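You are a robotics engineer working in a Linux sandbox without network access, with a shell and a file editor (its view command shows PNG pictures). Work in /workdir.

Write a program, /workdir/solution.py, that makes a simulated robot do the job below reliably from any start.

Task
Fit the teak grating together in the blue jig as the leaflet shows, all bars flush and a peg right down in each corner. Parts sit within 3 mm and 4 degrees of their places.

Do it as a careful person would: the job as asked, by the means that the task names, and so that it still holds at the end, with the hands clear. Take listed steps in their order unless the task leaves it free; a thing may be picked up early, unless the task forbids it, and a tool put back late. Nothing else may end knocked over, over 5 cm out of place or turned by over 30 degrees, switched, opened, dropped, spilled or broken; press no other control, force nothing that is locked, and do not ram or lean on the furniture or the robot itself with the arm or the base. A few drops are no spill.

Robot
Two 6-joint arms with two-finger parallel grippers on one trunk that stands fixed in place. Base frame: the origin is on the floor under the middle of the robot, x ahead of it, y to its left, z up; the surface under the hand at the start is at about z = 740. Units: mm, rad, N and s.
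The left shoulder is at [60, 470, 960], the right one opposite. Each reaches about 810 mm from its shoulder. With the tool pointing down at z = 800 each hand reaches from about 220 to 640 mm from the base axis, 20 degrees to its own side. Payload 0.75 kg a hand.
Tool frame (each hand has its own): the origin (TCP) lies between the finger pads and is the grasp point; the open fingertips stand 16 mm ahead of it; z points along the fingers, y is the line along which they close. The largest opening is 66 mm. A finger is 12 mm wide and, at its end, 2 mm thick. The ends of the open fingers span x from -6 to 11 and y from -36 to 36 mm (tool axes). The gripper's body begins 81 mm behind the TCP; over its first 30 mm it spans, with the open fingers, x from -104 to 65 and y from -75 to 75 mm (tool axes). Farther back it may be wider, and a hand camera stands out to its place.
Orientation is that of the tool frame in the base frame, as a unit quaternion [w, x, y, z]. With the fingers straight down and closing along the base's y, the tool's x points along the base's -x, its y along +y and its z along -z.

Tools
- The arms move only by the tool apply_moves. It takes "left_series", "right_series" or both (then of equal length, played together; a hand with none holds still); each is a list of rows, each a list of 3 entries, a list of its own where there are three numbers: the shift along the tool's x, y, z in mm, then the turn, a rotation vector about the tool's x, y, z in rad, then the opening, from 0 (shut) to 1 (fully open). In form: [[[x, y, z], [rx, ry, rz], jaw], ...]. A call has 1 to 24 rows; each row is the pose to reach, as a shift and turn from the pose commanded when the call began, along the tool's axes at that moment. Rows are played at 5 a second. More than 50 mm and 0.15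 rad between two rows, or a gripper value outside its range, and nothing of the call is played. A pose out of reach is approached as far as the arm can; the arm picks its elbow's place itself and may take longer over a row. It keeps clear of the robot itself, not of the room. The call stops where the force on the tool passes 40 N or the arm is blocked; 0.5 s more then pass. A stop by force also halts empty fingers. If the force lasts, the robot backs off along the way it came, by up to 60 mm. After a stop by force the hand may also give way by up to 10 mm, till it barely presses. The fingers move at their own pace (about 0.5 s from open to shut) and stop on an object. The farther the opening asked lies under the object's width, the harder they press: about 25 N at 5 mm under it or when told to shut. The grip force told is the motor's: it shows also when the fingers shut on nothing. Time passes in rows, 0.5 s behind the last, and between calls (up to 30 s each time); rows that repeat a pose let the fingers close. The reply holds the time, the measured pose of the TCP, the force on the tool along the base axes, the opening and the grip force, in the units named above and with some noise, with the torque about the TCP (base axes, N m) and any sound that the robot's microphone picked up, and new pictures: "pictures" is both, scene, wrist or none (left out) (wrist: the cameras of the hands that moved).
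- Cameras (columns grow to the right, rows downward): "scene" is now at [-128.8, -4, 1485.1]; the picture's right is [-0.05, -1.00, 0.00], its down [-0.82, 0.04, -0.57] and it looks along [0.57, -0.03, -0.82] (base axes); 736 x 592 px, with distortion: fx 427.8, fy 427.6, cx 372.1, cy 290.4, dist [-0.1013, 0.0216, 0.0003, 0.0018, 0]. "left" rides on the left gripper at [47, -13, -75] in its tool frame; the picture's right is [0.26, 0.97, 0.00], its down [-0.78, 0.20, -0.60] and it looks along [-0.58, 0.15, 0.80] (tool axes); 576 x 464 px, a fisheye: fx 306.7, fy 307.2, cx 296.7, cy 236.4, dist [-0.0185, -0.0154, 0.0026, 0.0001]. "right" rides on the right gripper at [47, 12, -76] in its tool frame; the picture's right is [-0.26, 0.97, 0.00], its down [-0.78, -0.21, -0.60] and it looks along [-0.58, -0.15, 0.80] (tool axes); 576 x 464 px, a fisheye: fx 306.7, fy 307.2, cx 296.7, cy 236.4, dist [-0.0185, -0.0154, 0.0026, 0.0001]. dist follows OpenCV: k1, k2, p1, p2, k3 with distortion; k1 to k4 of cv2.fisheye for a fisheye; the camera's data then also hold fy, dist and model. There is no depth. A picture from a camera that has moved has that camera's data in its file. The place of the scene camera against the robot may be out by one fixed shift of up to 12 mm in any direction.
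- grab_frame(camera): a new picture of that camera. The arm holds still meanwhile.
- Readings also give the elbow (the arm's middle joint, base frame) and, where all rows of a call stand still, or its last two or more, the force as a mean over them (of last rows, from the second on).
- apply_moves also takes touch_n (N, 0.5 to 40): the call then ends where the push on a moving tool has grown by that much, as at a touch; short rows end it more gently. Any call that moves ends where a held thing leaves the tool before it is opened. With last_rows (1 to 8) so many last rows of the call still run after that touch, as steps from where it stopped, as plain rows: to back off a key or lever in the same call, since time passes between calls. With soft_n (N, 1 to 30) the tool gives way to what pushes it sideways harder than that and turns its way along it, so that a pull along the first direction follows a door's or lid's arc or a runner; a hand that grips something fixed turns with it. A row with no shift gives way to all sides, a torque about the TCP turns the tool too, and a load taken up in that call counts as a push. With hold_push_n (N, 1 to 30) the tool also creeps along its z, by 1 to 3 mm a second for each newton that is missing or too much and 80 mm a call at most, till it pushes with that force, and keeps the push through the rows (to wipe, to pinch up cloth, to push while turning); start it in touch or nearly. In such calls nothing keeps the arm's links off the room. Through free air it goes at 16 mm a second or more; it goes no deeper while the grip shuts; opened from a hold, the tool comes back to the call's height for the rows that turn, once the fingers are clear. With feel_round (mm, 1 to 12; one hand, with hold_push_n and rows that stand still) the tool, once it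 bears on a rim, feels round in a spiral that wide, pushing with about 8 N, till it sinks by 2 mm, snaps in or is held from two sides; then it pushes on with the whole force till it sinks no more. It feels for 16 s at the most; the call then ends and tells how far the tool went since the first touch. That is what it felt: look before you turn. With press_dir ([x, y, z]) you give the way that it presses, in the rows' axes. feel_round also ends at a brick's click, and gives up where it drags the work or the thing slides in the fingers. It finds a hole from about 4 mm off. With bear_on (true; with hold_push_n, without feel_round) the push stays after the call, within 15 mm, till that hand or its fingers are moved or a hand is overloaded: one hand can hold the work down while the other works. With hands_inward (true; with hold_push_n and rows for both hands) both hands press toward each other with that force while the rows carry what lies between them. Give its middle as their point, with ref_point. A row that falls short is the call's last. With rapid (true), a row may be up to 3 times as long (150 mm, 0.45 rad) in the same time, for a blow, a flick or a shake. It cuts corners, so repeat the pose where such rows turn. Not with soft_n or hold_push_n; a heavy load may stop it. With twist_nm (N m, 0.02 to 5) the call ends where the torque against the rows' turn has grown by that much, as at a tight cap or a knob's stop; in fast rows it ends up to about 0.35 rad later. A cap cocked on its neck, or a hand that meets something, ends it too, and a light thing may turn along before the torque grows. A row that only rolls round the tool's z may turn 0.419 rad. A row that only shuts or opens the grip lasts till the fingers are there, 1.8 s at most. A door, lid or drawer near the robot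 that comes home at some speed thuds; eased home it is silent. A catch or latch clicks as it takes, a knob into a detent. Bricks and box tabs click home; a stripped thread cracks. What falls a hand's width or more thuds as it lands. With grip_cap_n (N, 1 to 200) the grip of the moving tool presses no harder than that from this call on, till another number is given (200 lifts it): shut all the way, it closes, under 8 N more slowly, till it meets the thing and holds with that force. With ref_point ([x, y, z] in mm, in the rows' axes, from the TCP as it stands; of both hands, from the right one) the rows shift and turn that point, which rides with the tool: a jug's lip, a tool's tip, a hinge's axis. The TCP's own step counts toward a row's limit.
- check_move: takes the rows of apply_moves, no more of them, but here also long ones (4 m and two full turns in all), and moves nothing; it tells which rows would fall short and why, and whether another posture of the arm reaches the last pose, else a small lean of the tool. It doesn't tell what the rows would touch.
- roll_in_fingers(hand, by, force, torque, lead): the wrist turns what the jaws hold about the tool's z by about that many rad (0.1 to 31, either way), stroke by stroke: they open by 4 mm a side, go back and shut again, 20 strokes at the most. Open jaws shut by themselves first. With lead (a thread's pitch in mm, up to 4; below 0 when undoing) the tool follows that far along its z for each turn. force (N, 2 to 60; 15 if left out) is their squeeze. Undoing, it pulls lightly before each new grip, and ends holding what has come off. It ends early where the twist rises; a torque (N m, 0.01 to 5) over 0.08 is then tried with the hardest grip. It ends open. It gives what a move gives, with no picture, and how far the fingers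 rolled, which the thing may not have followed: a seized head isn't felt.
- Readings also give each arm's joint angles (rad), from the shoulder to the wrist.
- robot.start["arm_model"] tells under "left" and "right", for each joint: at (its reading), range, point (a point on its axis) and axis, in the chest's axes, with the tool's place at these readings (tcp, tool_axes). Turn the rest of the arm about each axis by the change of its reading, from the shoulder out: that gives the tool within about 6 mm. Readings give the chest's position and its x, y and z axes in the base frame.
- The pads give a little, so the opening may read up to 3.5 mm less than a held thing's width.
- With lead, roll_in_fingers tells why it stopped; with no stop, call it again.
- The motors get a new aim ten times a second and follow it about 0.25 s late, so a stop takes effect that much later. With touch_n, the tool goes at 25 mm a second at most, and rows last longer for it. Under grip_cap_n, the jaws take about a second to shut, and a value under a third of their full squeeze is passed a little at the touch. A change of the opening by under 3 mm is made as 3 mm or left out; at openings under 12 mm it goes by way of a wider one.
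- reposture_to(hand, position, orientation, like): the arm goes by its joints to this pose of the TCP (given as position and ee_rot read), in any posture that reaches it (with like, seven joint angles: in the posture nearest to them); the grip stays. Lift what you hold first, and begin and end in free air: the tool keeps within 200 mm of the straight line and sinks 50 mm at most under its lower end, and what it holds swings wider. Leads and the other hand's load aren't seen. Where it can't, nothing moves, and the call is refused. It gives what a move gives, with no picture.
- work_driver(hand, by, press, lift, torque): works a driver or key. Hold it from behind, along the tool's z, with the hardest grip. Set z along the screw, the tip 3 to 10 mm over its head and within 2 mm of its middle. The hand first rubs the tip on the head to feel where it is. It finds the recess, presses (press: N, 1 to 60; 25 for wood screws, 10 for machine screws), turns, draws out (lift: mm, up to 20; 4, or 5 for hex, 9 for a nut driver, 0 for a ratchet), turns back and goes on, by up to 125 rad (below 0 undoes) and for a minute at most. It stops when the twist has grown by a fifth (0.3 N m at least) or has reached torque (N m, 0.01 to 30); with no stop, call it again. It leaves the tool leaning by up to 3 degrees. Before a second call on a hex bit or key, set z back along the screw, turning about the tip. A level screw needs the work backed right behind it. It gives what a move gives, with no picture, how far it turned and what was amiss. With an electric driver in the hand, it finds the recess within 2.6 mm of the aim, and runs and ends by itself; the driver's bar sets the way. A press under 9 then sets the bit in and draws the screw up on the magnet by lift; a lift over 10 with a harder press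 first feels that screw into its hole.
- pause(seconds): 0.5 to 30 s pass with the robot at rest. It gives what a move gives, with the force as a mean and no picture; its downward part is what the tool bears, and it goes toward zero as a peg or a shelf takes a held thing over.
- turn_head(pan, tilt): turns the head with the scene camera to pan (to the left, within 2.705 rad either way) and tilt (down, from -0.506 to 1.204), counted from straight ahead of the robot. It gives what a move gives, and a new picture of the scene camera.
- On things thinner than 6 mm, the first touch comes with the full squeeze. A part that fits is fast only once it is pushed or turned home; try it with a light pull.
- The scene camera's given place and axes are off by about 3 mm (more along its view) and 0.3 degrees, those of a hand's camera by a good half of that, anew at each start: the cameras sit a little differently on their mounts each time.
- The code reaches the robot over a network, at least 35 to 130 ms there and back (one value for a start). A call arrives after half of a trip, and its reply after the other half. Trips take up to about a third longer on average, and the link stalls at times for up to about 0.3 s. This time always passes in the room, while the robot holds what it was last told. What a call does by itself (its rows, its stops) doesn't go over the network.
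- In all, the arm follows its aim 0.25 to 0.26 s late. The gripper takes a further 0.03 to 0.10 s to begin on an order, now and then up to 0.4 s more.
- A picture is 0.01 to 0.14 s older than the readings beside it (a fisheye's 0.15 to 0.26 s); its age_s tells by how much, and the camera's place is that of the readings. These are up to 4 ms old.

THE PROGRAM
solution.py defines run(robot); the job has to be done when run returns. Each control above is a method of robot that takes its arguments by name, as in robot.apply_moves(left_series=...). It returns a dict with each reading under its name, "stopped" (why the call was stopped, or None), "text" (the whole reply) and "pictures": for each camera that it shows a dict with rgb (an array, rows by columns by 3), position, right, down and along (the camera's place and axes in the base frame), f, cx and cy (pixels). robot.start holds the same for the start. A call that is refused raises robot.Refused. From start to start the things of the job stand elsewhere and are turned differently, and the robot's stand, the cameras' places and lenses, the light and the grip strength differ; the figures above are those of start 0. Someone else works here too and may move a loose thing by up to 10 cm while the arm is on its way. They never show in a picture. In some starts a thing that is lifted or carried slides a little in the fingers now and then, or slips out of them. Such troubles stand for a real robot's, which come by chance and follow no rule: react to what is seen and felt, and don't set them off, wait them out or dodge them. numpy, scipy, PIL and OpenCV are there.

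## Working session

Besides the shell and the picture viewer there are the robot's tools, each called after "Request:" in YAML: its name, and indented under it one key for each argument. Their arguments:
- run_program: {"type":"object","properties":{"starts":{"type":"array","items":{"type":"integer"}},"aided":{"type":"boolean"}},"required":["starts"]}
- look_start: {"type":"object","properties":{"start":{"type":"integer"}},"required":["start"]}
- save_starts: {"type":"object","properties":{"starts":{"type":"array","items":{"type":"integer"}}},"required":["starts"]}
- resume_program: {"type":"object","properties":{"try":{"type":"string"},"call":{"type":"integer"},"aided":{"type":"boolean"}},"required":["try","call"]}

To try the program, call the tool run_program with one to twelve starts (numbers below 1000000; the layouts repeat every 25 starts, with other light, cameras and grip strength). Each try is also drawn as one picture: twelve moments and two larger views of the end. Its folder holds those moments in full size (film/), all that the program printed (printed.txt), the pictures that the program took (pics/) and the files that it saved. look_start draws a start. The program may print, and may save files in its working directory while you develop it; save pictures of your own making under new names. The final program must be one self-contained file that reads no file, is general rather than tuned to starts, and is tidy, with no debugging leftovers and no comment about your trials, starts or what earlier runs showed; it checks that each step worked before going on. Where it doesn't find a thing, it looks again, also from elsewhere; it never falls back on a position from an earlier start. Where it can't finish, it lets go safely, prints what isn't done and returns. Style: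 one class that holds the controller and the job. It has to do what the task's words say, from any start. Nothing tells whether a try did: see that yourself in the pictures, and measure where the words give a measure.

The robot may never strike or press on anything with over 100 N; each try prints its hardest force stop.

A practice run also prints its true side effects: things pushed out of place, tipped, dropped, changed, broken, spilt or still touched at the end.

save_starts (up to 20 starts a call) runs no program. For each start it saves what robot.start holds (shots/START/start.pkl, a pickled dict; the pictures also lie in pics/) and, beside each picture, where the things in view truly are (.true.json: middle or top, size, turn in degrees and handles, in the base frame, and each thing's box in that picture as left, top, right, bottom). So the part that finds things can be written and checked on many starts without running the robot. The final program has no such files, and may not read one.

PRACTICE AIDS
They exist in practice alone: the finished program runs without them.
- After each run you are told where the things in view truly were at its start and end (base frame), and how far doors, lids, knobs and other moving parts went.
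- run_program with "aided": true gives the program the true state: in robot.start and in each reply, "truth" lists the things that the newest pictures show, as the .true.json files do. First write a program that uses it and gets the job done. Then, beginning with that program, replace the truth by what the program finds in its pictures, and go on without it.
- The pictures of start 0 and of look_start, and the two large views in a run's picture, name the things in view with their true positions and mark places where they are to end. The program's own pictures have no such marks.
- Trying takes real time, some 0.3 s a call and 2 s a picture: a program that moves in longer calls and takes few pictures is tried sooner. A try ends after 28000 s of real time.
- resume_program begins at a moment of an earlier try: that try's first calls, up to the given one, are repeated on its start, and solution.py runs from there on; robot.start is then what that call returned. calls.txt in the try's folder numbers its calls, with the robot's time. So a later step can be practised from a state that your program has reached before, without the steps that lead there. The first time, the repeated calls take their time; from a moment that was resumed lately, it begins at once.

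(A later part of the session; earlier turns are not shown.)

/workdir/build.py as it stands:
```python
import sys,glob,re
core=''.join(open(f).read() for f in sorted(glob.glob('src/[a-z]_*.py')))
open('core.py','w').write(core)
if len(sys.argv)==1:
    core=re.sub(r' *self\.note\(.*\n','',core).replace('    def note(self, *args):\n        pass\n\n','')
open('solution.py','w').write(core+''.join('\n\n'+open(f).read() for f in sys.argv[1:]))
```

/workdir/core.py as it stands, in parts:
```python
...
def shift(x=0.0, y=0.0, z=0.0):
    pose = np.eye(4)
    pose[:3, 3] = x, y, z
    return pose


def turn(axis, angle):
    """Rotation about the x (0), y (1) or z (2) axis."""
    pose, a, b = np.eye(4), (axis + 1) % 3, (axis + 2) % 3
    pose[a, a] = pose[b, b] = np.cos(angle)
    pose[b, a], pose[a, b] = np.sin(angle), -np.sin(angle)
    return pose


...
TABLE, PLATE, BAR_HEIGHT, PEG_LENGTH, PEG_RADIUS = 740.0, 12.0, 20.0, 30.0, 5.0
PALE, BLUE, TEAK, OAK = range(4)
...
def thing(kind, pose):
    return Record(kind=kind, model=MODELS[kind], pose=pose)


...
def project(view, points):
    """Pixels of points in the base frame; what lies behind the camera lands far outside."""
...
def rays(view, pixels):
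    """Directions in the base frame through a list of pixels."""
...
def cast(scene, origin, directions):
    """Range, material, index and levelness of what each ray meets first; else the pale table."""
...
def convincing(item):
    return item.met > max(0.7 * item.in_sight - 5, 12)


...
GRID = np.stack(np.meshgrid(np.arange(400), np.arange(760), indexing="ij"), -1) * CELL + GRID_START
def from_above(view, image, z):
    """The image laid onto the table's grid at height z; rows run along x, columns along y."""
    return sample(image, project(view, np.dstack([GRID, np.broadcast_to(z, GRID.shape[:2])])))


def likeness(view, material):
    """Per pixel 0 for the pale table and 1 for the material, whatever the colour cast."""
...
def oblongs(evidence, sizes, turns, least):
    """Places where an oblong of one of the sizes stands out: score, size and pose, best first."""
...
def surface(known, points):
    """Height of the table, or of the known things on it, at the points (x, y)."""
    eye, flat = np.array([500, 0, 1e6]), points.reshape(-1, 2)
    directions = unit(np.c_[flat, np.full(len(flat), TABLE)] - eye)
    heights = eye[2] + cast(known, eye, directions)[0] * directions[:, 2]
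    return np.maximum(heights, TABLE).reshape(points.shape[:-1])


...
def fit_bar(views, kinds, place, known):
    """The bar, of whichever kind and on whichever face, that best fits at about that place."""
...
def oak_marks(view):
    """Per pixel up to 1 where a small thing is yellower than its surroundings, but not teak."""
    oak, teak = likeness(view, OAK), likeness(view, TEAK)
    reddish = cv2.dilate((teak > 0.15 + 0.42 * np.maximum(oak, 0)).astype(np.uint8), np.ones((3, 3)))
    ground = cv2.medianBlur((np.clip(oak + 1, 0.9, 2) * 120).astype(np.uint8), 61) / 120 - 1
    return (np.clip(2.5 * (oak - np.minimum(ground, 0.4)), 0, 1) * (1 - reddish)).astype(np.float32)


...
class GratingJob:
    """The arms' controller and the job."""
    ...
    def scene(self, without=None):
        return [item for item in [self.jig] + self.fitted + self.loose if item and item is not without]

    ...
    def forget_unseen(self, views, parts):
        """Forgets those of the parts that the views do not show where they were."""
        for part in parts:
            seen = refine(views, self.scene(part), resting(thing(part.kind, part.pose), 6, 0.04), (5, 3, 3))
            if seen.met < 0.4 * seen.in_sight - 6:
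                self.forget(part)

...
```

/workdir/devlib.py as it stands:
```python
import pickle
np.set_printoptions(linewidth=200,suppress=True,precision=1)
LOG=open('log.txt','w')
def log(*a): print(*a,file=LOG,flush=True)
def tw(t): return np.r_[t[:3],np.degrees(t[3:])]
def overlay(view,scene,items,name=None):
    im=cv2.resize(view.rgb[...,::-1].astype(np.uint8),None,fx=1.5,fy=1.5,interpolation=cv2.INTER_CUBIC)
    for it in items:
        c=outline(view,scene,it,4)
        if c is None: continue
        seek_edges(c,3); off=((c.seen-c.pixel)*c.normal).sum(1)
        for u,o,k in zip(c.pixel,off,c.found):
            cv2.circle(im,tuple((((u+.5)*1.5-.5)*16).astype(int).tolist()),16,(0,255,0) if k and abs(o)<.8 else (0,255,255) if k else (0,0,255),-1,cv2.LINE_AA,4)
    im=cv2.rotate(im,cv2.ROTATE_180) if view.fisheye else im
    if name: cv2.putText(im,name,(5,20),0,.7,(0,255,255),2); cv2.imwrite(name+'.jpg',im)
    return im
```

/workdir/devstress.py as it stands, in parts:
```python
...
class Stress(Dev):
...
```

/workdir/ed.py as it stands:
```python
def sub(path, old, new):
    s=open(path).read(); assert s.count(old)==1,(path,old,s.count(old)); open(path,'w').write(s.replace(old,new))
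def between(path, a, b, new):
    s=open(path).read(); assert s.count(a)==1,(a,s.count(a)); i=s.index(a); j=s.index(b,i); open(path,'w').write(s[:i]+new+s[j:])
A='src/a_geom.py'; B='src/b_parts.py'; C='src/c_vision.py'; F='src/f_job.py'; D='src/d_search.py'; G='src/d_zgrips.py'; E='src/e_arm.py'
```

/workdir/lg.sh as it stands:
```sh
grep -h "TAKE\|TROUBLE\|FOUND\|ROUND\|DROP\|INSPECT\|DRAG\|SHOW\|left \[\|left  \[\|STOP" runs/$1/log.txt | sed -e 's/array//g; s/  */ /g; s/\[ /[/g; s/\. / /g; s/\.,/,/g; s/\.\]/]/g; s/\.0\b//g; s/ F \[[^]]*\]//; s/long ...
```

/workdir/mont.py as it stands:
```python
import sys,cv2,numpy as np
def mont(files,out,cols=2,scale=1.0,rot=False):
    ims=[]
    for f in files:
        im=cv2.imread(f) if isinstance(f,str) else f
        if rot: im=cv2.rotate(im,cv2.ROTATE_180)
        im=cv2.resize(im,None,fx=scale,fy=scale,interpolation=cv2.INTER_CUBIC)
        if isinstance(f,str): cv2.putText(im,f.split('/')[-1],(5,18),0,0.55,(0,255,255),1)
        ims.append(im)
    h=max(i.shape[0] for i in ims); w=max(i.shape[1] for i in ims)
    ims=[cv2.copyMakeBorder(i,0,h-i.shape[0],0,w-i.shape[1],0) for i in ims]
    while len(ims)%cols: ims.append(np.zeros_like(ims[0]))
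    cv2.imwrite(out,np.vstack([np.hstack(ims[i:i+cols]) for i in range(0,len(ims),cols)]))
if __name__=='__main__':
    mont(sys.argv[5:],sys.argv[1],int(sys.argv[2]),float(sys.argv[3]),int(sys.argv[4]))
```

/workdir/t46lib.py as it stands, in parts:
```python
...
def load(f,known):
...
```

```bash
cd /workdir && cp core.py core_old.py && python - <<'EOF'
from ed import *
between(D,"def teak_marks(view, known):","def fit_bar(",'''def unexplained(view, known, material):
    """Per pixel whether no known thing of that material should show in it or right beside it."""
    pixels = np.indices(view.clear.shape)[::-1].reshape(2, -1).T.astype(float)
    expected = (cast(known, view.pose[:3, 3], rays(view, pixels))[1] == material).reshape(view.clear.shape)
    return cv2.dilate(expected.astype(np.uint8), np.ones((7, 7) if view.fisheye else (3, 3))) == 0


def teak_marks(view, known):
    """Per pixel: how surely it shows no teak, and how surely teak of no known thing."""
    teak = np.clip(2.5 * (likeness(view, TEAK) - 0.15), 0, 1)
    return np.dstack([(1 - teak) * (view.clear > 2), teak * unexplained(view, known, TEAK)]).astype(np.float32)


''')
between(D,"def oak_marks(view):","    guesses, pegs = [thing(",'''def oak_marks(view, known):
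    """Per pixel: how surely it shows a small, yellowish, unknown thing, and whether it is clear of the robot."""
    oak, teak = likeness(view, OAK), likeness(view, TEAK)
    reddish = cv2.dilate((teak > 0.15 + 0.42 * np.maximum(oak, 0)).astype(np.uint8), np.ones((3, 3)))
    ground = cv2.medianBlur((np.clip(oak + 1, 0.9, 2) * 120).astype(np.uint8), 61) / 120 - 1
    oak = np.clip(2.5 * (oak - np.minimum(ground, 0.4)), 0, 1) * (1 - reddish) * unexplained(view, known, OAK)
    return np.dstack([oak, view.clear > 2]).astype(np.float32)


def peg_guesses(views, marks, floor):
    """Poses of pegs that might stand or lie on the floor, from where the views agree on oak."""
    levels = []
    for z in (floor + height for height in (PEG_RADIUS, PEG_LENGTH / 2, PEG_LENGTH - 4)):
        total, weights = 0, 0.02
        for view, mark in zip(views, marks):
            seen = from_above(view, mark, z)
            offset = np.linalg.norm(GRID - view.pose[:2, 3], axis=2)
            weight = seen[..., 1] * (150 / np.hypot(offset, view.pose[2, 3] - z)) ** 2
            total, weights = total + weight * np.sqrt(seen[..., 0]), weights + weight
        levels.append(((total / weights) ** 2).astype(np.float32))
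    return ([place @ shift(z=PEG_LENGTH / 2) for _, _, place
             in oblongs(np.minimum(levels[1], levels[2]), [(6, 6)], 1, 0.3)[:8]]
            + [place @ shift(z=PEG_RADIUS) @ turn(1, np.pi / 2) for _, _, place
               in oblongs(levels[0], [(26, 6)], 18, 0.3)[:12]])


def find_pegs(views, known):
    """Finds pegs on the table, in the rack or on the known things, best match first."""
    marks = [oak_marks(view, known) for view in views]
    poses = [shift(z=TABLE) @ pose for pose in peg_guesses(views, marks, TABLE)]
    poses += [shift(z=floor) @ pose for pose in peg_guesses(views, marks, surface(known, GRID))
              for floor in surface(known, pose[None, :2, 3]) if floor > TABLE + 1]
''')
EOF
python build.py devlib.py devrun.py; ls runs/*/round*.pkl | wc -l; cat > t52.py <<'EOF'
import sys,glob,pickle,time,numpy as np
import core as N, core_old as O
fs=[f for f in sorted(glob.glob('runs/0[34]*/round*.pkl')) if '045_' not in f or int(f.split('round')[1][:-4]) in (2,7,11,13,14,22,31,59,20,19,18,21)]
for f in fs[int(sys.argv[1])::2]:
    try: d=pickle.load(open(f,'rb'))
    except Exception as e: continue
    if d['kind']!='peg' or not d['views']: continue
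    out=[]
    for m in (O,N):
        V=[m.Record(**{**v,'rgb':v['rgb'].astype(np.float32),'clear':v['clear'].astype(np.float32)}) for v in d['views']]
        K=[m.thing(k,p) for k,p in d['known']]; t=time.time()
        out.append([(*p.pose[:3,3].round().astype(int).tolist(),f'{p.met}/{p.in_sight}') for p in m.find_pegs(V,K) if m.convincing(p) and p.met>24])
    print(f[5:-4],*out,round(time.time()-t,1),flush=True)
EOF
(OMP_NUM_THREADS=1 timeout 570 python t52.py 0 &  OMP_NUM_THREADS=1 timeout 570 python t52.py 1; wait) | sort
```

```text
556
034_start76/round14 [(479, 9, 765, '77/83')] [(479, 9, 765, '73/77')] 9.3
034_start76/round15 [] [] 8.1
034_start76/round16 [] [] 8.9
034_start79/round10 [(617, 120, 777, '114/121')] [(617, 120, 777, '114/121')] 9.7
034_start79/round11 [(389, 113, 745, '114/114')] [(389, 113, 745, '114/114')] 7.8
034_start79/round12 [(345, 72, 745, '41/42')] [(345, 72, 745, '41/42')] 8.1
034_start79/round13 [(490, -152, 777, '125/138')] [(490, -152, 777, '125/138')] 9.0
034_start79/round8 [(655, 97, 777, '66/98')] [(655, 97, 777, '66/98')] 8.8
034_start79/round9 [(654, 99, 777, '68/80')] [(654, 99, 777, '68/80')] 6.9
034_start80/round10 [(374, -1, 745, '77/82')] [(374, -1, 745, '77/82')] 8.5
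034_start80/round11 [(395, 2, 745, '45/45')] [(395, 2, 745, '45/45')] 7.6
034_start80/round12 [(396, -14, 745, '94/96')] [(396, -14, 745, '94/96')] 7.7
034_start80/round13 [(373, -16, 745, '68/80')] [(373, -16, 745, '68/80')] 6.4
034_start80/round14 [(375, -20, 745, '76/77')] [(375, -20, 745, '76/77')] 7.8
034_start80/round15 [(376, -27, 745, '81/82')] [(376, -27, 745, '81/82')] 7.2
034_start80/round16 [(398, -27, 745, '49/49')] [(398, -27, 745, '49/49')] 6.4
034_start80/round17 [(398, -26, 745, '102/103')] [(398, -26, 745, '102/103')] 8.3
034_start80/round18 [(374, -25, 745, '78/81')] [(374, -25, 745, '78/81')] 5.9
034_start80/round19 [(376, -23, 745, '96/96')] [(376, -23, 745, '96/96')] 6.2
034_start80/round20 [(379, -32, 745, '93/94')] [(379, -32, 745, '93/94')] 6.7
034_start80/round21 [(375, -30, 745, '57/58')] [(375, -30, 745, '57/58')] 6.6
034_start80/round22 [(383, -34, 745, '110/112')] [(383, -34, 745, '110/112')] 7.2
034_start80/round23 [(387, -44, 745, '112/112')] [(387, -44, 745, '112/112')] 8.2
034_start80/round9 [(415, -8, 757, '85/91')] [(415, -8, 757, '85/91')] 8.1
034_start81/round10 [(329, 30, 745, '60/62')] [(329, 30, 745, '60/62')] 6.0
034_start81/round11 [(330, 29, 745, '67/79')] [(330, 29, 745, '67/79')] 7.7
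034_start81/round12 [(351, 30, 745, '63/64')] [(351, 30, 745, '63/64')] 6.5
034_start81/round13 [(352, 30, 745, '102/104')] [(352, 30, 745, '102/104')] 7.8
034_start81/round14 [(353, 30, 745, '98/102')] [(353, 30, 745, '98/102')] 8.6
034_start81/round15 [(329, 21, 745, '61/70')] [(329, 21, 745, '61/70')] 7.2
034_start81/round16 [(331, 20, 745, '75/83')] [(331, 20, 745, '75/83')] 6.8
034_start81/round17 [(328, 19, 745, '56/58')] [(328, 19, 745, '57/59')] 6.2
034_start81/round18 [(334, 18, 745, '109/125')] [(334, 18, 745, '109/125')] 6.9
034_start81/round19 [(354, 12, 745, '95/97')] [(354, 12, 745, '95/97')] 6.6
034_start81/round20 [(354, 13, 745, '108/109')] [(354, 13, 745, '108/109')] 8.0
034_start81/round21 [(328, 15, 745, '64/67')] [(328, 15, 745, '64/67')] 8.5
034_start81/round22 [(336, -6, 745, '98/104')] [(336, -6, 745, '98/104')] 7.7
034_start81/round23 [(325, -14, 745, '93/96')] [(325, -14, 745, '93/96')] 6.6
034_start81/round24 [(323, -15, 745, '93/107')] [(323, -15, 745, '93/107')] 7.5
034_start81/round25 [(323, -16, 745, '68/74')] [(323, -16, 745, '68/74')] 7.4
034_start81/round26 [(322, -15, 745, '95/112')] [(322, -15, 745, '95/112')] 6.7
034_start81/round27 [] [] 7.9
034_start81/round28 [] [] 7.9
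034_start81/round29 [] [] 6.1
034_start81/round30 [] [] 7.6
034_start81/round31 [] [] 6.3
034_start81/round6 [(339, 76, 745, '77/78'), (331, 33, 745, '87/99')] [(331, 33, 745, '87/99'), (344, 76, 745, '56/81')] 8.6
034_start81/round7 [(421, 543, 745, '118/121')] [(421, 543, 745, '118/121')] 6.3
034_start81/round8 [(331, 33, 745, '73/77')] [(331, 33, 745, '73/77')] 7.3
034_start81/round9 [(328, 35, 745, '49/52')] [(328, 35, 745, '49/52')] 6.7
035_start103/round6 [(393, -163, 745, '118/118')] [(393, -163, 745, '118/118')] 7.7
035_start110/round5 [(328, -43, 745, '84/89'), (334, -177, 755, '41/64')] [(328, -43, 745, '84/89')] 6.8
035_start110/round6 [(255, -9, 745, '107/107')] [(255, -9, 745, '107/107')] 7.0
035_start110/round7 [(271, -67, 755, '122/134')] [(271, -67, 755, '122/134')] 6.4
035_start110/round8 [(343, -175, 745, '101/101')] [(343, -175, 745, '101/101')] 6.7
035_start82/round10 [] [] 7.0
035_start82/round11 [] [] 6.7
035_start82/round12 [] [] 6.3
035_start82/round13 [] [] 6.8
035_start82/round14 [] [] 6.0
035_start82/round15 [(371, -26, 745, '65/98')] [] 6.3
035_start82/round16 [(371, -26, 745, '65/98')] [] 7.5
035_start82/round17 [] [] 7.5
035_start82/round18 [] [] 7.2
035_start82/round19 [] [] 7.2
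035_start82/round20 [] [] 8.7
035_start82/round5 [] [] 8.3
035_start82/round6 [] [] 8.5
035_start82/round7 [] [] 7.4
035_start82/round8 [] [] 5.7
035_start82/round9 [] [] 7.5
035_start83/round7 [(354, 69, 745, '107/111')] [(354, 69, 745, '107/111')] 6.0
035_start83/round8 [(431, 190, 755, '139/147')] [(431, 190, 755, '139/147')] 7.0
035_start83/round9 [(349, 196, 745, '109/114')] [(349, 196, 745, '109/114')] 7.2
035_start84/round10 [] [] 7.1
035_start84/round11 [] [] 6.4
035_start84/round12 [] [] 7.3
035_start84/round7 [] [] 7.1
035_start84/round8 [] [] 6.9
035_start84/round9 [] [] 8.2
042_start208/round10 [(345, 219, 745, '116/120')] [(345, 219, 745, '116/120')] 7.2
042_start212/round14 [(421, -68, 745, '80/80')] [(421, -68, 745, '80/80')] 7.5
042_start212/round15 [(422, -65, 755, '131/135')] [(422, -65, 755, '131/135')] 7.0
042_start214/round6 [(394, -93, 745, '122/123')] [(394, -93, 745, '122/123')] 6.9
042_start222/round12 [(393, -62, 755, '139/150')] [(393, -62, 755, '139/150')] 7.8
045_start48124/round11 [] [] 7.2
045_start48124/round13 [(350, 81, 755, '25/30')] [] 8.1
045_start48124/round14 [] [] 7.0
045_start48124/round18 [] [] 8.7
045_start48124/round19 [] [] 7.4
045_start48124/round2 [] [] 6.3
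045_start48124/round20 [] [] 8.3
045_start48124/round22 [] [] 7.6
045_start48124/round59 [(586, -200, 777, '109/146')] [(586, -200, 777, '109/146')] 7.5
```

```bash
cd /workdir && bash lg.sh 035_start82 200 | grep -A1 "ROUND 1[456]"; bash lg.sh 035_start110 200 | grep -A1 "ROUND 5"; bash lg.sh 034_start81 200 | grep -A1 "ROUND 6"; python - <<'EOF'
import pickle,numpy as np,cv2
from core import *
from mont import mont
ims=[]
for f,pt in (('035_start82/round15',(371,-26,745)),('035_start110/round5',(334,-177,755)),('034_start81/round6',(339,76,745))):
    d=pickle.load(open(f'runs/{f}.pkl','rb')); print(f,[(p[:3,3].round().tolist(),p[2,2].round()) for k,p in d['known'] if k=='peg'])
    for v in d['views']:
        v=Record(**v); u,w=np.clip(project(v,np.array(pt,float)),0,[575,463]).astype(int)
        ims.append(cv2.resize(cv2.copyMakeBorder(v.rgb[...,::-1],50,50,50,50,0)[w:w+100,u:u+100],None,fx=3,fy=3))
mont(ims,'v/m1.jpg',4)
EOF
```

```text
ROUND 14 [372.7 -23.2] [([444, 72, 755], 119, 0), ([363, -24, 745], 133, 90)]
FOUND [(([373, -23, 745]), ([-1, -0, -0]), '43/91')]
--
ROUND 15 [372.5 -23.2] [([444, 72, 755], 119, 0), ([363, -24, 745], 133, 90)]
FOUND [(([373, -23, 745]), ([-1, -0, 0]), '50/91')]
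--
ROUND 16 [372.2 -22.4] [([444, 72, 755], 119, 0), ([363, -24, 745], 133, 90)]
FOUND [(([373, -23, 745]), ([-1, -0, 0]), '50/91')]
ROUND 5 [325.3 -77.6] [([266, -9, 755], 108, 0), ([271, -70, 755], 41, 0), ([322, -44, 745], 154, 90), ([327, -176, 745], -90, 90)]
FOUND [(([328, -43, 745]), ([-1, -0, -0]), '84/89')]
ROUND 6 [351.7 18.8] [([328, 76, 745], 97, 90), ([320, 33, 745], 166, 90)]
FOUND [(([339, 76, 745]), ([-1, 0, 0]), '77/78')]
035_start82/round15 [([456.0, 71.0, 755.0], np.float64(1.0)), ([436.0, 215.0, 755.0], np.float64(1.0)), ([382.0, -16.0, 755.0], np.float64(1.0))]
035_start110/round5 [([334.0, -175.0, 745.0], np.float64(-0.0)), ([276.0, -69.0, 755.0], np.float64(1.0)), ([271.0, -8.0, 755.0], np.float64(1.0))]
034_start81/round6 [([328.0, 260.0, 755.0], np.float64(1.0)), ([277.0, 221.0, 755.0], np.float64(1.0)), ([327.0, 74.0, 755.0], np.float64(1.0))]
```

View /workdir/v/m1.jpg

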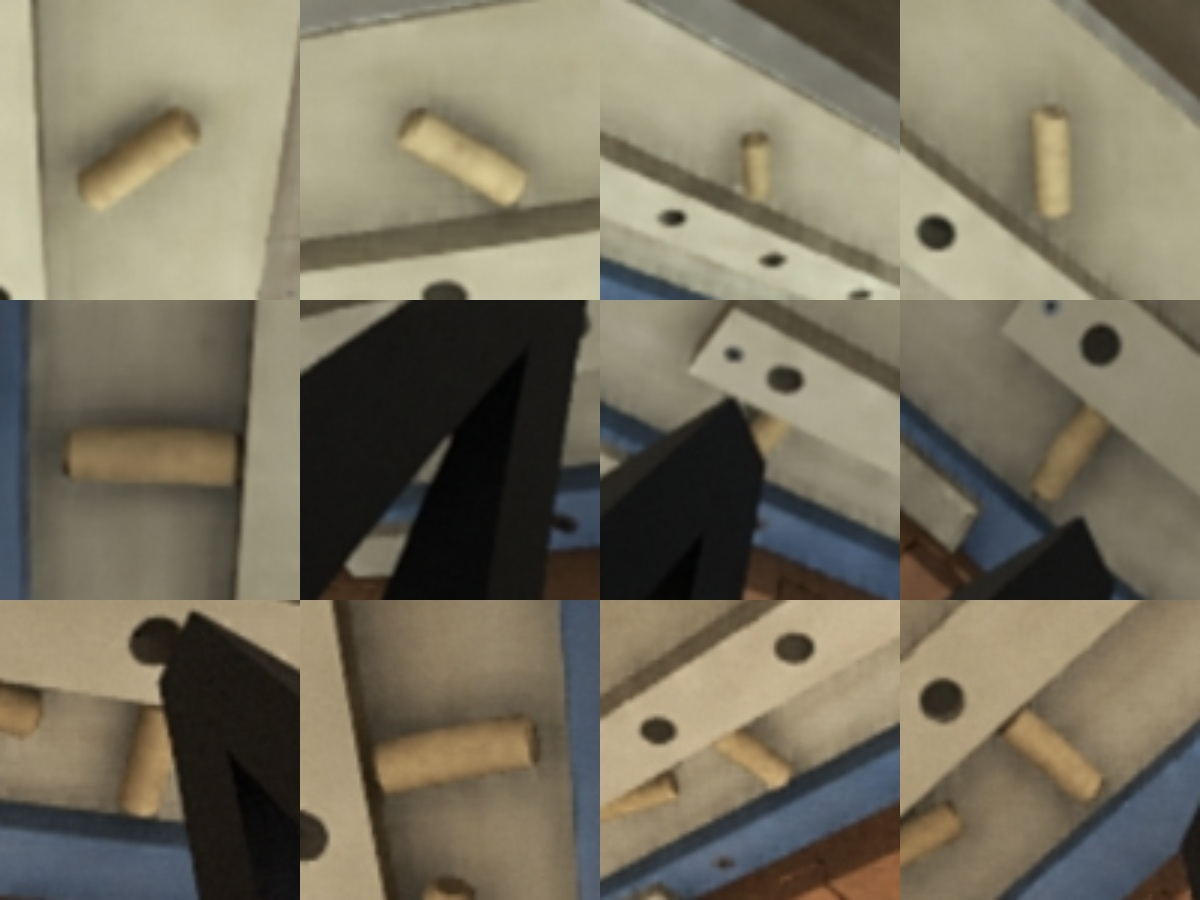

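```bash
cd /workdir && python - <<'EOF'
import pickle,numpy as np
from core import *
for f in ('035_start82/round15','034_start81/round6'):
    d=pickle.load(open(f'runs/{f}.pkl','rb'))
    V=[Record(**{**v,'rgb':v['rgb'].astype(np.float32),'clear':v['clear'].astype(np.float32)}) for v in d['views']]
    K=[thing(k,p) for k,p in d['known']]
    J=GratingJob.__new__(GratingJob); J.jig=K[0]; J.fitted=[k for k in K[1:] if k.kind!='peg']; J.loose=[k for k in K if k.kind=='peg']
    J.forget_unseen(V,list(J.loose)); print(len(J.loose),[(*p.pose[:3,3].round().astype(int).tolist(),f'{p.met}/{p.in_sight}') for p in find_pegs(V,J.scene()) if convincing(p)])
EOF
cat > devpeg.py <<'EOF'
Stress.P=(0.2,0.0,0.0); Stress.PP=(0.45,0.1,0.0)
EOF
python build.py devlib.py devrun.py devstress.py devpeg.py; python -c "import solution"
```

```text
2 [(373, -24, 745, '114/121')]
2 [(339, 76, 745, '96/107'), (331, 33, 745, '87/99')]
```

Request:
run_program:
  starts: [308,324,311,317]
  aided: true

```text
start 308: the program ran to its end; ended at 1483 s after 510 calls; force stops 0; side effects: grating peg on the floor; picture: runs/046_start308/film.png
truly, at the start (base frame, mm): long frame rail middle [505.0, 439.0, 750.0], turned 0.0 degrees; long bearer middle [574.0, 297.0, 750.0], turned -6.0 degrees; long bearer middle [497.0, 518.0, 750.0], turned -177.0 degrees; long frame rail middle [560.0, 384.0, 750.0], turned -1.0 degrees; short frame rail middle [466.0, -255.0, 750.0], turned -89.0 degrees; cross slat middle [397.0, -168.0, 750.0], turned 88.0 degrees; cross slat middle [508.0, -230.0, 750.0], turned -90.0 degrees; cross slat middle [570.0, -289.0, 750.0], turned -88.0 degrees; cross slat middle [735.0, -257.0, 750.0], turned 89.0 degrees; short frame rail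 middle [642.0, -207.0, 750.0], turned -107.0 degrees; oak peg middle [425.0, 185.0, 755.0], turned -155.0 degrees; oak peg middle [349.0, 181.0, 755.0], turned -148.0 degrees; oak peg middle [338.0, 96.0, 755.0], turned 95.0 degrees; oak peg middle [364.0, -27.0, 755.0], turned 131.0 degrees
truly, at the end (base frame, mm): long frame rail middle [646.0, 90.0, 762.0], turned 90.0 degrees; long bearer middle [590.0, 90.0, 762.0], turned -90.0 degrees; long bearer middle [540.0, 90.0, 762.0], turned 90.0 degrees; long frame rail middle [484.0, 90.0, 762.0], turned -90.0 degrees; short frame rail middle [565.0, -41.0, 762.0], turned -180.0 degrees; cross slat middle [565.0, 115.0, 762.0], turned 180.0 degrees; cross slat middle [565.0, 165.0, 762.0], turned 0.0 degrees; cross slat middle [565.0, 65.0, 762.0], turned 0.0 degrees; cross slat middle [564.0, 15.0, 762.0], turned 180.0 degrees; short frame rail middle [565.0, 221.0, 762.0], turned 0.0 degrees; oak peg middle [425.0, 185.0, 755.0], turned -155.0 degrees; oak peg middle [349.0, 181.0, 755.0], turned -148.0 degrees; oak peg middle [338.0, 96.0, 755.0], turned 95.0 degrees; oak peg middle [248.0, 52.0, 5.0], turned 120.0 degrees
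Part 3: dropped
Part 9: dropped
Part 9: it does not lie as it was put
Part 11: dropped
gave up
legs 18 seats 19 troubles 4 fitted 10

start 324: the program ran to its end; ended at 1603 s after 593 calls; force stops 0; side effects: none; picture: runs/046_start324/film.png
truly, at the start (base frame, mm): long frame rail middle [495.0, 282.0, 750.0], turned -3.0 degrees; long bearer middle [547.0, 157.0, 750.0], turned -6.0 degrees; long bearer middle [450.0, 447.0, 750.0], turned 9.0 degrees; long frame rail middle [465.0, 217.0, 750.0], turned 0.0 degrees; short frame rail middle [399.0, -359.0, 750.0], turned -89.0 degrees; cross slat middle [345.0, -376.0, 750.0], turned -88.0 degrees; cross slat middle [451.0, -384.0, 750.0], turned -86.0 degrees; cross slat middle [674.0, -344.0, 750.0], turned -88.0 degrees; cross slat middle [507.0, -351.0, 750.0], turned -88.0 degrees; short frame rail middle [599.0, -367.0, 750.0], turned -75.0 degrees; oak peg middle [355.0, 90.0, 755.0], turned 50.0 degrees; oak peg middle [390.0, -26.0, 755.0], turned 125.0 degrees; oak peg middle [318.0, -53.0, 755.0], turned 2.0 degrees; oak peg middle [304.0, -201.0, 755.0], turned 112.0 degrees
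truly, at the end (base frame, mm): 
Part 7: it is not where it was
Part 11: dropped
Part 12: dropped
Part 14: dropped
The grating is together.
legs 21 seats 22 troubles 4 fitted 14

start 311: the program ran to its end; ended at 1938 s after 676 calls; force stops 0; side effects: none; picture: runs/046_start311/film.png
truly, at the start (base frame, mm): long frame rail middle [529.0, 426.0, 750.0], turned 3.0 degrees; long bearer middle [470.0, 147.0, 750.0], turned -175.0 degrees; long bearer middle [514.0, 314.0, 750.0], turned -25.0 degrees; long frame rail middle [457.0, 205.0, 750.0], turned 0.0 degrees; short frame rail middle [361.0, -374.0, 750.0], turned -98.0 degrees; cross slat middle [299.0, -352.0, 750.0], turned -91.0 degrees; cross slat middle [429.0, -367.0, 750.0], turned -93.0 degrees; cross slat middle [513.0, -496.0, 750.0], turned -76.0 degrees; cross slat middle [724.0, -441.0, 750.0], turned -85.0 degrees; short frame rail middle [591.0, -339.0, 750.0], turned -89.0 degrees; oak peg middle [368.0, 12.0, 755.0], turned 133.0 degrees; oak peg middle [296.0, -103.0, 755.0], turned -49.0 degrees; oak peg middle [391.0, -124.0, 755.0], turned 44.0 degrees; oak peg middle [328.0, -228.0, 755.0], turned 87.0 degrees
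truly, at the end (base frame, mm): 
Part 1: dropped
Part 2: the fingers did not shut on it
Part 6: dropped
Part 11: dropped
Part 12: dropped
Part 13: dropped
gave up
legs 24 seats 25 troubles 6 fitted 12

start 317: the program ran to its end; ended at 2124 s after 688 calls; force stops 0; side effects: none; picture: runs/046_start317/film.png
truly, at the start (base frame, mm): long frame rail middle [453.0, 433.0, 750.0], turned -178.0 degrees; long bearer middle [429.0, 276.0, 750.0], turned 180.0 degrees; long bearer middle [612.0, 603.0, 750.0], turned -25.0 degrees; long frame rail middle [571.0, 329.0, 750.0], turned 4.0 degrees; short frame rail middle [413.0, -249.0, 750.0], turned -88.0 degrees; cross slat middle [345.0, -240.0, 750.0], turned 103.0 degrees; cross slat middle [471.0, -214.0, 750.0], turned -85.0 degrees; cross slat middle [521.0, -207.0, 750.0], turned -87.0 degrees; cross slat middle [703.0, -148.0, 750.0], turned 78.0 degrees; short frame rail middle [601.0, -255.0, 750.0], turned -74.0 degrees; oak peg middle [321.0, 29.0, 755.0], turned 105.0 degrees; oak peg middle [303.0, -17.0, 755.0], turned 22.0 degrees; oak peg middle [375.0, 44.0, 755.0], turned -177.0 degrees; oak peg middle [371.0, -102.0, 755.0], turned 106.0 degrees
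truly, at the end (base frame, mm): long frame rail middle [434.0, 90.0, 762.0], turned 90.0 degrees; long bearer middle [540.0, 90.0, 762.0], turned 90.0 degrees; long bearer middle [490.0, 90.0, 762.0], turned -90.0 degrees; long frame rail middle [596.0, 90.0, 762.0], turned -90.0 degrees; short frame rail middle [514.0, 221.0, 762.0], turned 0.0 degrees; cross slat middle [515.0, 65.0, 762.0], turned -180.0 degrees; cross slat middle [515.0, 115.0, 762.0], turned 0.0 degrees; cross slat middle [515.0, 165.0, 762.0], turned 0.0 degrees; cross slat middle [515.0, 15.0, 762.0], turned 0.0 degrees; short frame rail middle [514.0, -41.0, 762.0], turned -180.0 degrees; oak peg middle [434.0, 221.0, 767.0], turned -74.0 degrees; oak peg middle [595.0, 221.0, 767.0], turned 65.0 degrees; oak peg middle [596.0, -41.0, 767.0], turned 140.0 degrees; oak peg middle [434.0, -42.0, 767.0], turned 104.0 degrees
Part 5: dropped
Part 7: dropped
Part 7: it does not lie as it was put
Part 8: dropped
Part 8: it does not lie as it was put
Part 8: it does not lie as it was put
Part 13: dropped
The grating is together.
legs 27 seats 24 troubles 7 fitted 14
```

```bash
cd /workdir && bash lg.sh 046_start308 170 | awk '/TAKE 10/{p=1} p' ; echo; bash lg.sh 046_start311 170 | awk '/TAKE 10/{p=1} p';  echo; bash lg.sh 046_start317 150 | awk '/TAKE 6/{p=1} /TAKE 8/{p=0} p' | grep -v INSP
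```

```text
TAKE 10 peg [372.7 -29.8 755 ] roll 0 left final cost 0.5 at [0 0 6] pitch 0.35 w 10 lean -0 call 460 t1308
DROP lift -0.2 [371.6 -30 798.1]
TROUBLE dropped at [371.6 -30 798.1] call 472
ROUND 4 [371.6 -30 ] [([338, 96, 755], 95, 0), ([248, 52, 5], 120, 90)]
ROUND 5 [342.3 -83.2] [([338, 96, 755], 95, 0), ([248, 52, 5], 120, 90)]
ROUND 6 [342.3 71.4] [([425, 185, 755], -155, 0), ([349, 181, 755], -148, 0), ([338, 96, 755], 95, 0)]
ROUND 7 [480.2 -83.2] []
ROUND 8 [480.2 71.4] [([425, 185, 755], -155, 0), ([349, 181, 755], -148, 0), ([338, 96, 755], 95, 0)]

TAKE 10 peg [397.8 -121.5 755 ] roll 0 left final cost 1.3 at [0 0 6] pitch 0.5 w 10 lean 0 call 459 t1242
DROP lift -0.3 [395.5 -116.8 789.4]
TROUBLE dropped at [395.5 -116.8 789.4] call 469
ROUND 4 [395.5 -116.8] [([368, 12, 755], 133, 0), ([296, -103, 755], -49, 0), ([370, -85, 745], -13, 90), ([328, -228, 755], 87, 0)]
FOUND [(([377, -82, 745]), ([-1, 0, -0]), '81/87')]
INSPECT 112/112 200/204 106/110 130/130 102/123 99/124 106/112 112/113 112/113 100/104
TAKE 10 peg [377 -81.7 745 ] roll 0 right STAGE cost 1 at [4.5 2 -0 ] pitch 1.57 w 30 lean -0 call 484 t1320
 left [2.1 0.2 0.3] 84/84 dist 2.2
TAKE 10 peg [430.9 -499.5 745.3] roll 0 right STAGE cost 9.6 at [0 0 6] pitch 0.78 w 10 lean 0 call 503 t1376
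 left [1.1 0.2 0.3] 89/97 dist 1.2
TAKE 10 peg [354.4 -106.3 767.3] roll 0 left final cost 1.3 at [0 0 6] pitch 0.5 w 10 lean 0 call 528 t1472
 left [0.4 0.2 0.3] 47/53 dist 0.5
TAKE 11 peg [374.1 15 755 ] roll 0 right final cost 0 at [0 0 6] pitch 0.2 w 10 lean -0 call 551 t1532
DROP lift -0.3 [373.5 12.9 792.4]
TROUBLE dropped at [373.5 12.9 792.4] call 561
ROUND 5 [373.5 12.9] [([379, 15, 745], 129, 90), ([296, -103, 755], -49, 0)]
FOUND [(([385, 17, 745]), ([-1, -0, 0]), '103/104')]
INSPECT 112/112 200/204 113/115 130/130 103/124 103/136 109/114 111/113 113/115 99/102 2/4
TAKE 11 peg [385.4 17.2 745 ] roll 0 left STAGE cost 13.8 at [0.8 0 -10 ] pitch 1.02 w 10 lean 0 call 575 t1623
 left [0 2.3 -0.2] 91/94 dist 2.4
TAKE 11 peg [356.3 -6.1 766.8] roll 0 right final cost 0 at [0 0 6] pitch 0.2 w 10 lean -0 call 603 t1710
 left [-0 -0.1 0.3] 47/51 dist 0.4
TAKE 12 peg [302.3 -101.1 755 ] roll 0 left final cost 0 at [0 0 6] pitch 0.2 w 10 lean -0 call 623 t1764
DROP lift 0.3 [302.5 -99.4 797.2]
TROUBLE dropped at [302.5 -99.4 797.2] call 633
ROUND 6 [302.5 -99.4] []
ROUND 7 [290.2 -145.3] []
ROUND 8 [290.2 5.7] []
ROUND 9 [444.1 -145.3] []
ROUND 10 [444.1 5.7] []

TAKE 6 CS [522.7 -203.3 750 ] roll 0 right STAGE cost 6.8 at [-47.5 0 0.9] pitch 0.25 w 18 lean -0 call 216 t593
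DROP lift 0 [518.3 -204.9 788.7]
TROUBLE dropped at [518.3 -204.9 788.7] call 226
ROUND 2 [515.3 -205.1] [([345, -240, 750], 103, 0), ([470, -214, 750], -84, 0), ([515, -209, 749], -70, 90), ([703, -148, 750], 78, 0)]
FOUND [(([517, -205, 749]), ([-0, 1, 0]), '921/926')]
TAKE 6 CS [517.2 -204.9 749 ] roll 1 right STAGE cost 12.2 at [-47.5 0 0.9] pitch 0.25 w 20 lean -0 call 239 t677
 left [0.7 0.1 -0.1 0.5 0.4 0 ] 221/221 dist 0.8
TAKE 6 CS [435 55.2 780.9] roll 1 left TIP cost 6.9 at [-49.5 -0 0.6] pitch 0.05 w 20 lean -0 call 261 t771
 left [0.5 -3.7 -0.8 0.5 -3.7 -2.1] 225/521 dist 4.4
TROUBLE it does not lie as it was put at [521.8 559.8 748.5] call 286
ROUND 3 [522.8 556.5] [([524, 549, 750], 11, 0)]
FOUND [(([523, 556, 751]), ([-0, -0, 1]), '845/871')]
TAKE 6 CS [523.3 555.7 750.7] roll 0 left final cost 1.3 at [-49.5 0 0.6] pitch 0.05 w 18 lean 0.02 call 296 t891
 left [-0.3 -0.6 -0.5 -0.2 -0.8 -0.6] 208/212 dist 1.1
TAKE 7 CS [471.8 -211 750 ] roll 0 right STAGE cost 5.8 at [-47.5 0 0.9] pitch 0.25 w 18 lean -0 call 320 t948
 left [-0 -0 0 -0.1 0.1 -0.3] 148/149 dist 0.3
TAKE 7 CS [434.8 54.5 781.9] roll 0 left final cost 0.6 at [-49.5 0 0.6] pitch 0.05 w 18 lean 0 call 343 t1002
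DROP lift 0.8 [431.4 56 820.4]
TROUBLE dropped at [431.4 56 820.4] call 352
ROUND 4 [431.4 56 ] [([470, 56, 773], -91, 174)]
FOUND [(([470, 61, 773]), ([-0.1, 0 , -1 ]), '454/471')]
TAKE 7 CS [470.4 61.8 772.8] roll 2 left TIP cost 13.4 at [2.5 0 0.9] pitch 0.25 w 18 lean 0 call 366 t1114
 left [0.6 -3.8 0 0.6 -4 0.7] 526/537 dist 4.3
TAKE 7 CS [611.9 325.1 749.4] roll 1 left TIP cost 5.6 at [-49.5 -0 0.6] pitch 0.05 w 20 lean 0.01 call 389 t1195
 left [-0.3 0.6 0.8 -0.3 -0.2 -0.2] 24/520 dist 1.2
TROUBLE it does not lie as it was put at [611.4 324.3 750.3] call 408
ROUND 5 [608.1 310.4] [([608, 306, 749], -20, 90)]
FOUND [(([608, 311, 749]), ([-0, -1, -0]), '902/943')]
TAKE 7 CS [608.3 311.4 749 ] roll 1 left TIP cost 5.7 at [-49.5 -0 0.6] pitch 0.05 w 20 lean 0 call 418 t1348
 left [-1 0.8 1 -1 -0.6 2.8] 61/523 dist 3.3
TROUBLE it does not lie as it was put at [522.2 554.5 751.9] call 439
ROUND 6 [521.8 550.8] [([523, 545, 749], 4, 90)]
FOUND [(([523, 551, 749]), ([0, 1, -0]), '923/966')]
TAKE 7 CS [522.9 550.8 749 ] roll 1 left TIP cost 5.9 at [-49.5 -0 0.6] pitch 0.05 w 20 lean 0 call 449 t1485
 left [-5.1 6.7 -1 1.8 -0.7 -0.4] 452/485 dist 9.7
TAKE 7 CS [624.6 535.4 749.3] roll 0 left final cost 0.5 at [-49.5 0 0.6] pitch 0.05 w 18 lean -0.02 call 467 t1547
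 left [-0.6 -0.2 -1.2 -0.5 -0.5 -1.1] 206/206 dist 1.5
```

View /workdir/runs/046_start311/film.png

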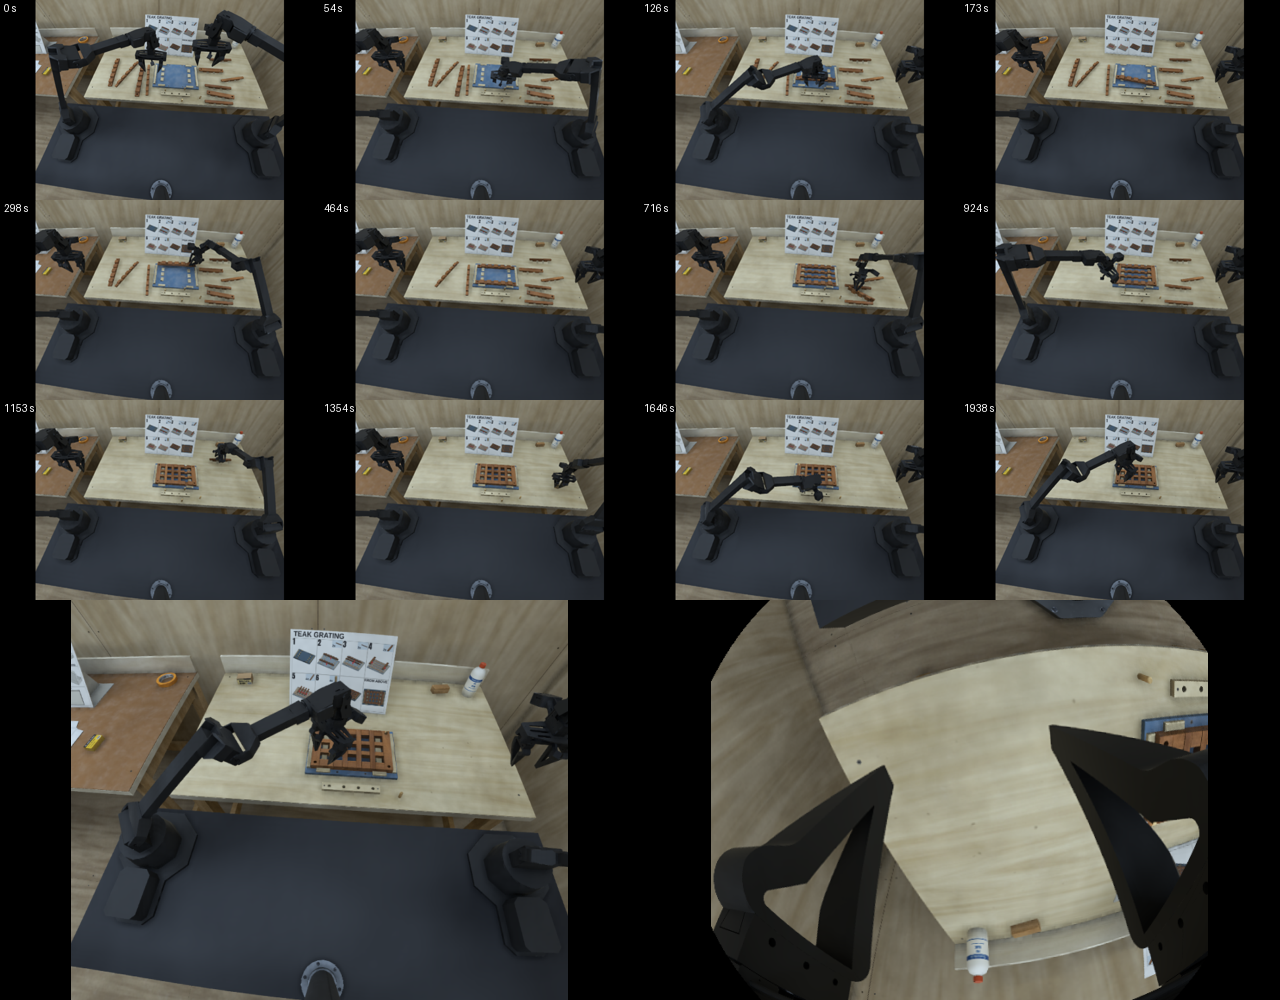

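```bash
cd /workdir && grep -H "slipped" runs/0*/printed.txt | sed 's/printed.txt://; s/runs.//' | awk '{print $2}' | sort | uniq -c | sort -k2 -n | tr '\n' ' '; echo; grep -l "Part 1[1-4]: it slipped" runs/0*/printed.txt; ls -d runs/0[3-4]*_start* | wc -l; for r in runs/03[789]_start* runs/04[34]_start*; do grep -h "slipped" $r/printed.txt; done | sort | uniq -c
```

```text
      1 (0.85,       1 it       1 raise       5 bearer:       5 frame       5 slat:       5 1:       2 2:       3 3:       2 4:       6 5:       4 6:       2 7:       6 8:       3 9:       1 10: 
91
      1 Part 1: it slipped out of the fingers
      1 Part 4: it slipped out of the fingers
      5 Part 5: it slipped out of the fingers
      2 Part 6: it slipped out of the fingers
      1 Part 7: it slipped out of the fingers
      2 Part 8: it slipped out of the fingers
      2 Part 9: it slipped out of the fingers
```

```bash
cd /workdir && python build.py && python -c "import solution" && cp solution.py final_047.py && cp -r src src_047.bak && diff final_043.py solution.py; awk 'length>120' solution.py | wc -l; wc -l solution.py
```

```text
348c348,349
<     upward, shading = shape.normals @ item.pose[2, :3], shading and shape.materials[0] == TEAK
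---
>     upward = shape.normals @ item.pose[2, :3]
>     shading &= abs(item.pose[2, 2]) > 0.9 if item.kind == "peg" else item.kind != "jig"
381a383
>     weights[(own == OAK) & (material[0] == TEAK)] *= 1.5  # the teak's glow reddens a peg
635a638,644
> def unexplained(view, known, material):
>     """Per pixel whether no known thing of that material should show in it or right beside it."""
>     pixels = np.indices(view.clear.shape)[::-1].reshape(2, -1).T.astype(float)
>     expected = (cast(known, view.pose[:3, 3], rays(view, pixels))[1] == material).reshape(view.clear.shape)
>     return cv2.dilate(expected.astype(np.uint8), np.ones((7, 7) if view.fisheye else (3, 3))) == 0
> 
> 
639,642c648
<     pixels = np.indices(teak.shape)[::-1].reshape(2, -1).T.astype(float)
<     expected = (cast(known, view.pose[:3, 3], rays(view, pixels))[1] == TEAK).reshape(teak.shape)
<     expected = cv2.dilate(expected.astype(np.uint8), np.ones((7, 7) if view.fisheye else (3, 3)))
<     return np.dstack([(1 - teak) * (view.clear > 2), teak * (1 - expected)]).astype(np.float32)
---
>     return np.dstack([(1 - teak) * (view.clear > 2), teak * unexplained(view, known, TEAK)]).astype(np.float32)
694,695c700,701
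< def oak_marks(view):
<     """Per pixel up to 1 where a small thing is yellower than its surroundings, but not teak."""
---
> def oak_marks(view, known):
>     """Per pixel: how surely it shows a small, yellowish, unknown thing, and whether it is clear of the robot."""
699c705,706
<     return (np.clip(2.5 * (oak - np.minimum(ground, 0.4)), 0, 1) * (1 - reddish)).astype(np.float32)
---
>     oak = np.clip(2.5 * (oak - np.minimum(ground, 0.4)), 0, 1) * (1 - reddish) * unexplained(view, known, OAK)
>     return np.dstack([oak, view.clear > 2]).astype(np.float32)
702c709
< def peg_guesses(views, floor):
---
> def peg_guesses(views, marks, floor):
707,708c714,715
<         for view in views:
<             seen = from_above(view, np.dstack([oak_marks(view), (view.clear > 2).astype(np.float32)]), z)
---
>         for view, mark in zip(views, marks):
>             seen = from_above(view, mark, z)
721,722c728,730
<     poses = [shift(z=TABLE) @ pose for pose in peg_guesses(views, TABLE)]
<     poses += [shift(z=floor) @ pose for pose in peg_guesses(views, surface(known, GRID))
---
>     marks = [oak_marks(view, known) for view in views]
>     poses = [shift(z=TABLE) @ pose for pose in peg_guesses(views, marks, TABLE)]
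>     poses += [shift(z=floor) @ pose for pose in peg_guesses(views, marks, surface(known, GRID))
961c969,970
<         self.loose, self.fitted, self.vacated, self.drags, self.leaflet = [], [], [], [], []
---
>         self.loose, self.fitted, self.leaflet = [], [], []
>         self.vacated, self.drags, self.mishaps = [], [], []
1413a1423,1426
>     def mishaps_at(self, kind, release):
>         """How often it has gone wrong to set a part down about there."""
>         return sum(abs(carry(release, ends(kind)) - carry(failed, ends(kind))).max() < 30 for failed in self.mishaps)
> 
1446a1460
>             giving = np.array(giving) + [[6 * self.mishaps_at(part.kind, release)] for release, _ in places]
1626a1641
>             self.mishaps.append(release)
1695a1711
>             self.mishaps.append(plan.release)
1742a1759,1763
>     def next_step(self):
>         """The first open step; a place that has failed twice waits for the others of its kind."""
>         steps = self.open_steps()
>         return min((step for step in steps if step[0] == steps[0][0]), key=lambda step: self.mishaps_at(*step) // 2)
> 
1744c1765
<         """Takes the first open step, afresh after any trouble; each finished stage is inspected."""
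---
>         """Takes the next step, afresh after any trouble; each finished stage is inspected."""
1755c1776
<                 if not self.open_steps() or not self.install(*self.open_steps()[0]):
---
>                 if not self.open_steps() or not self.install(*self.next_step()):
0
1799 solution.py
```

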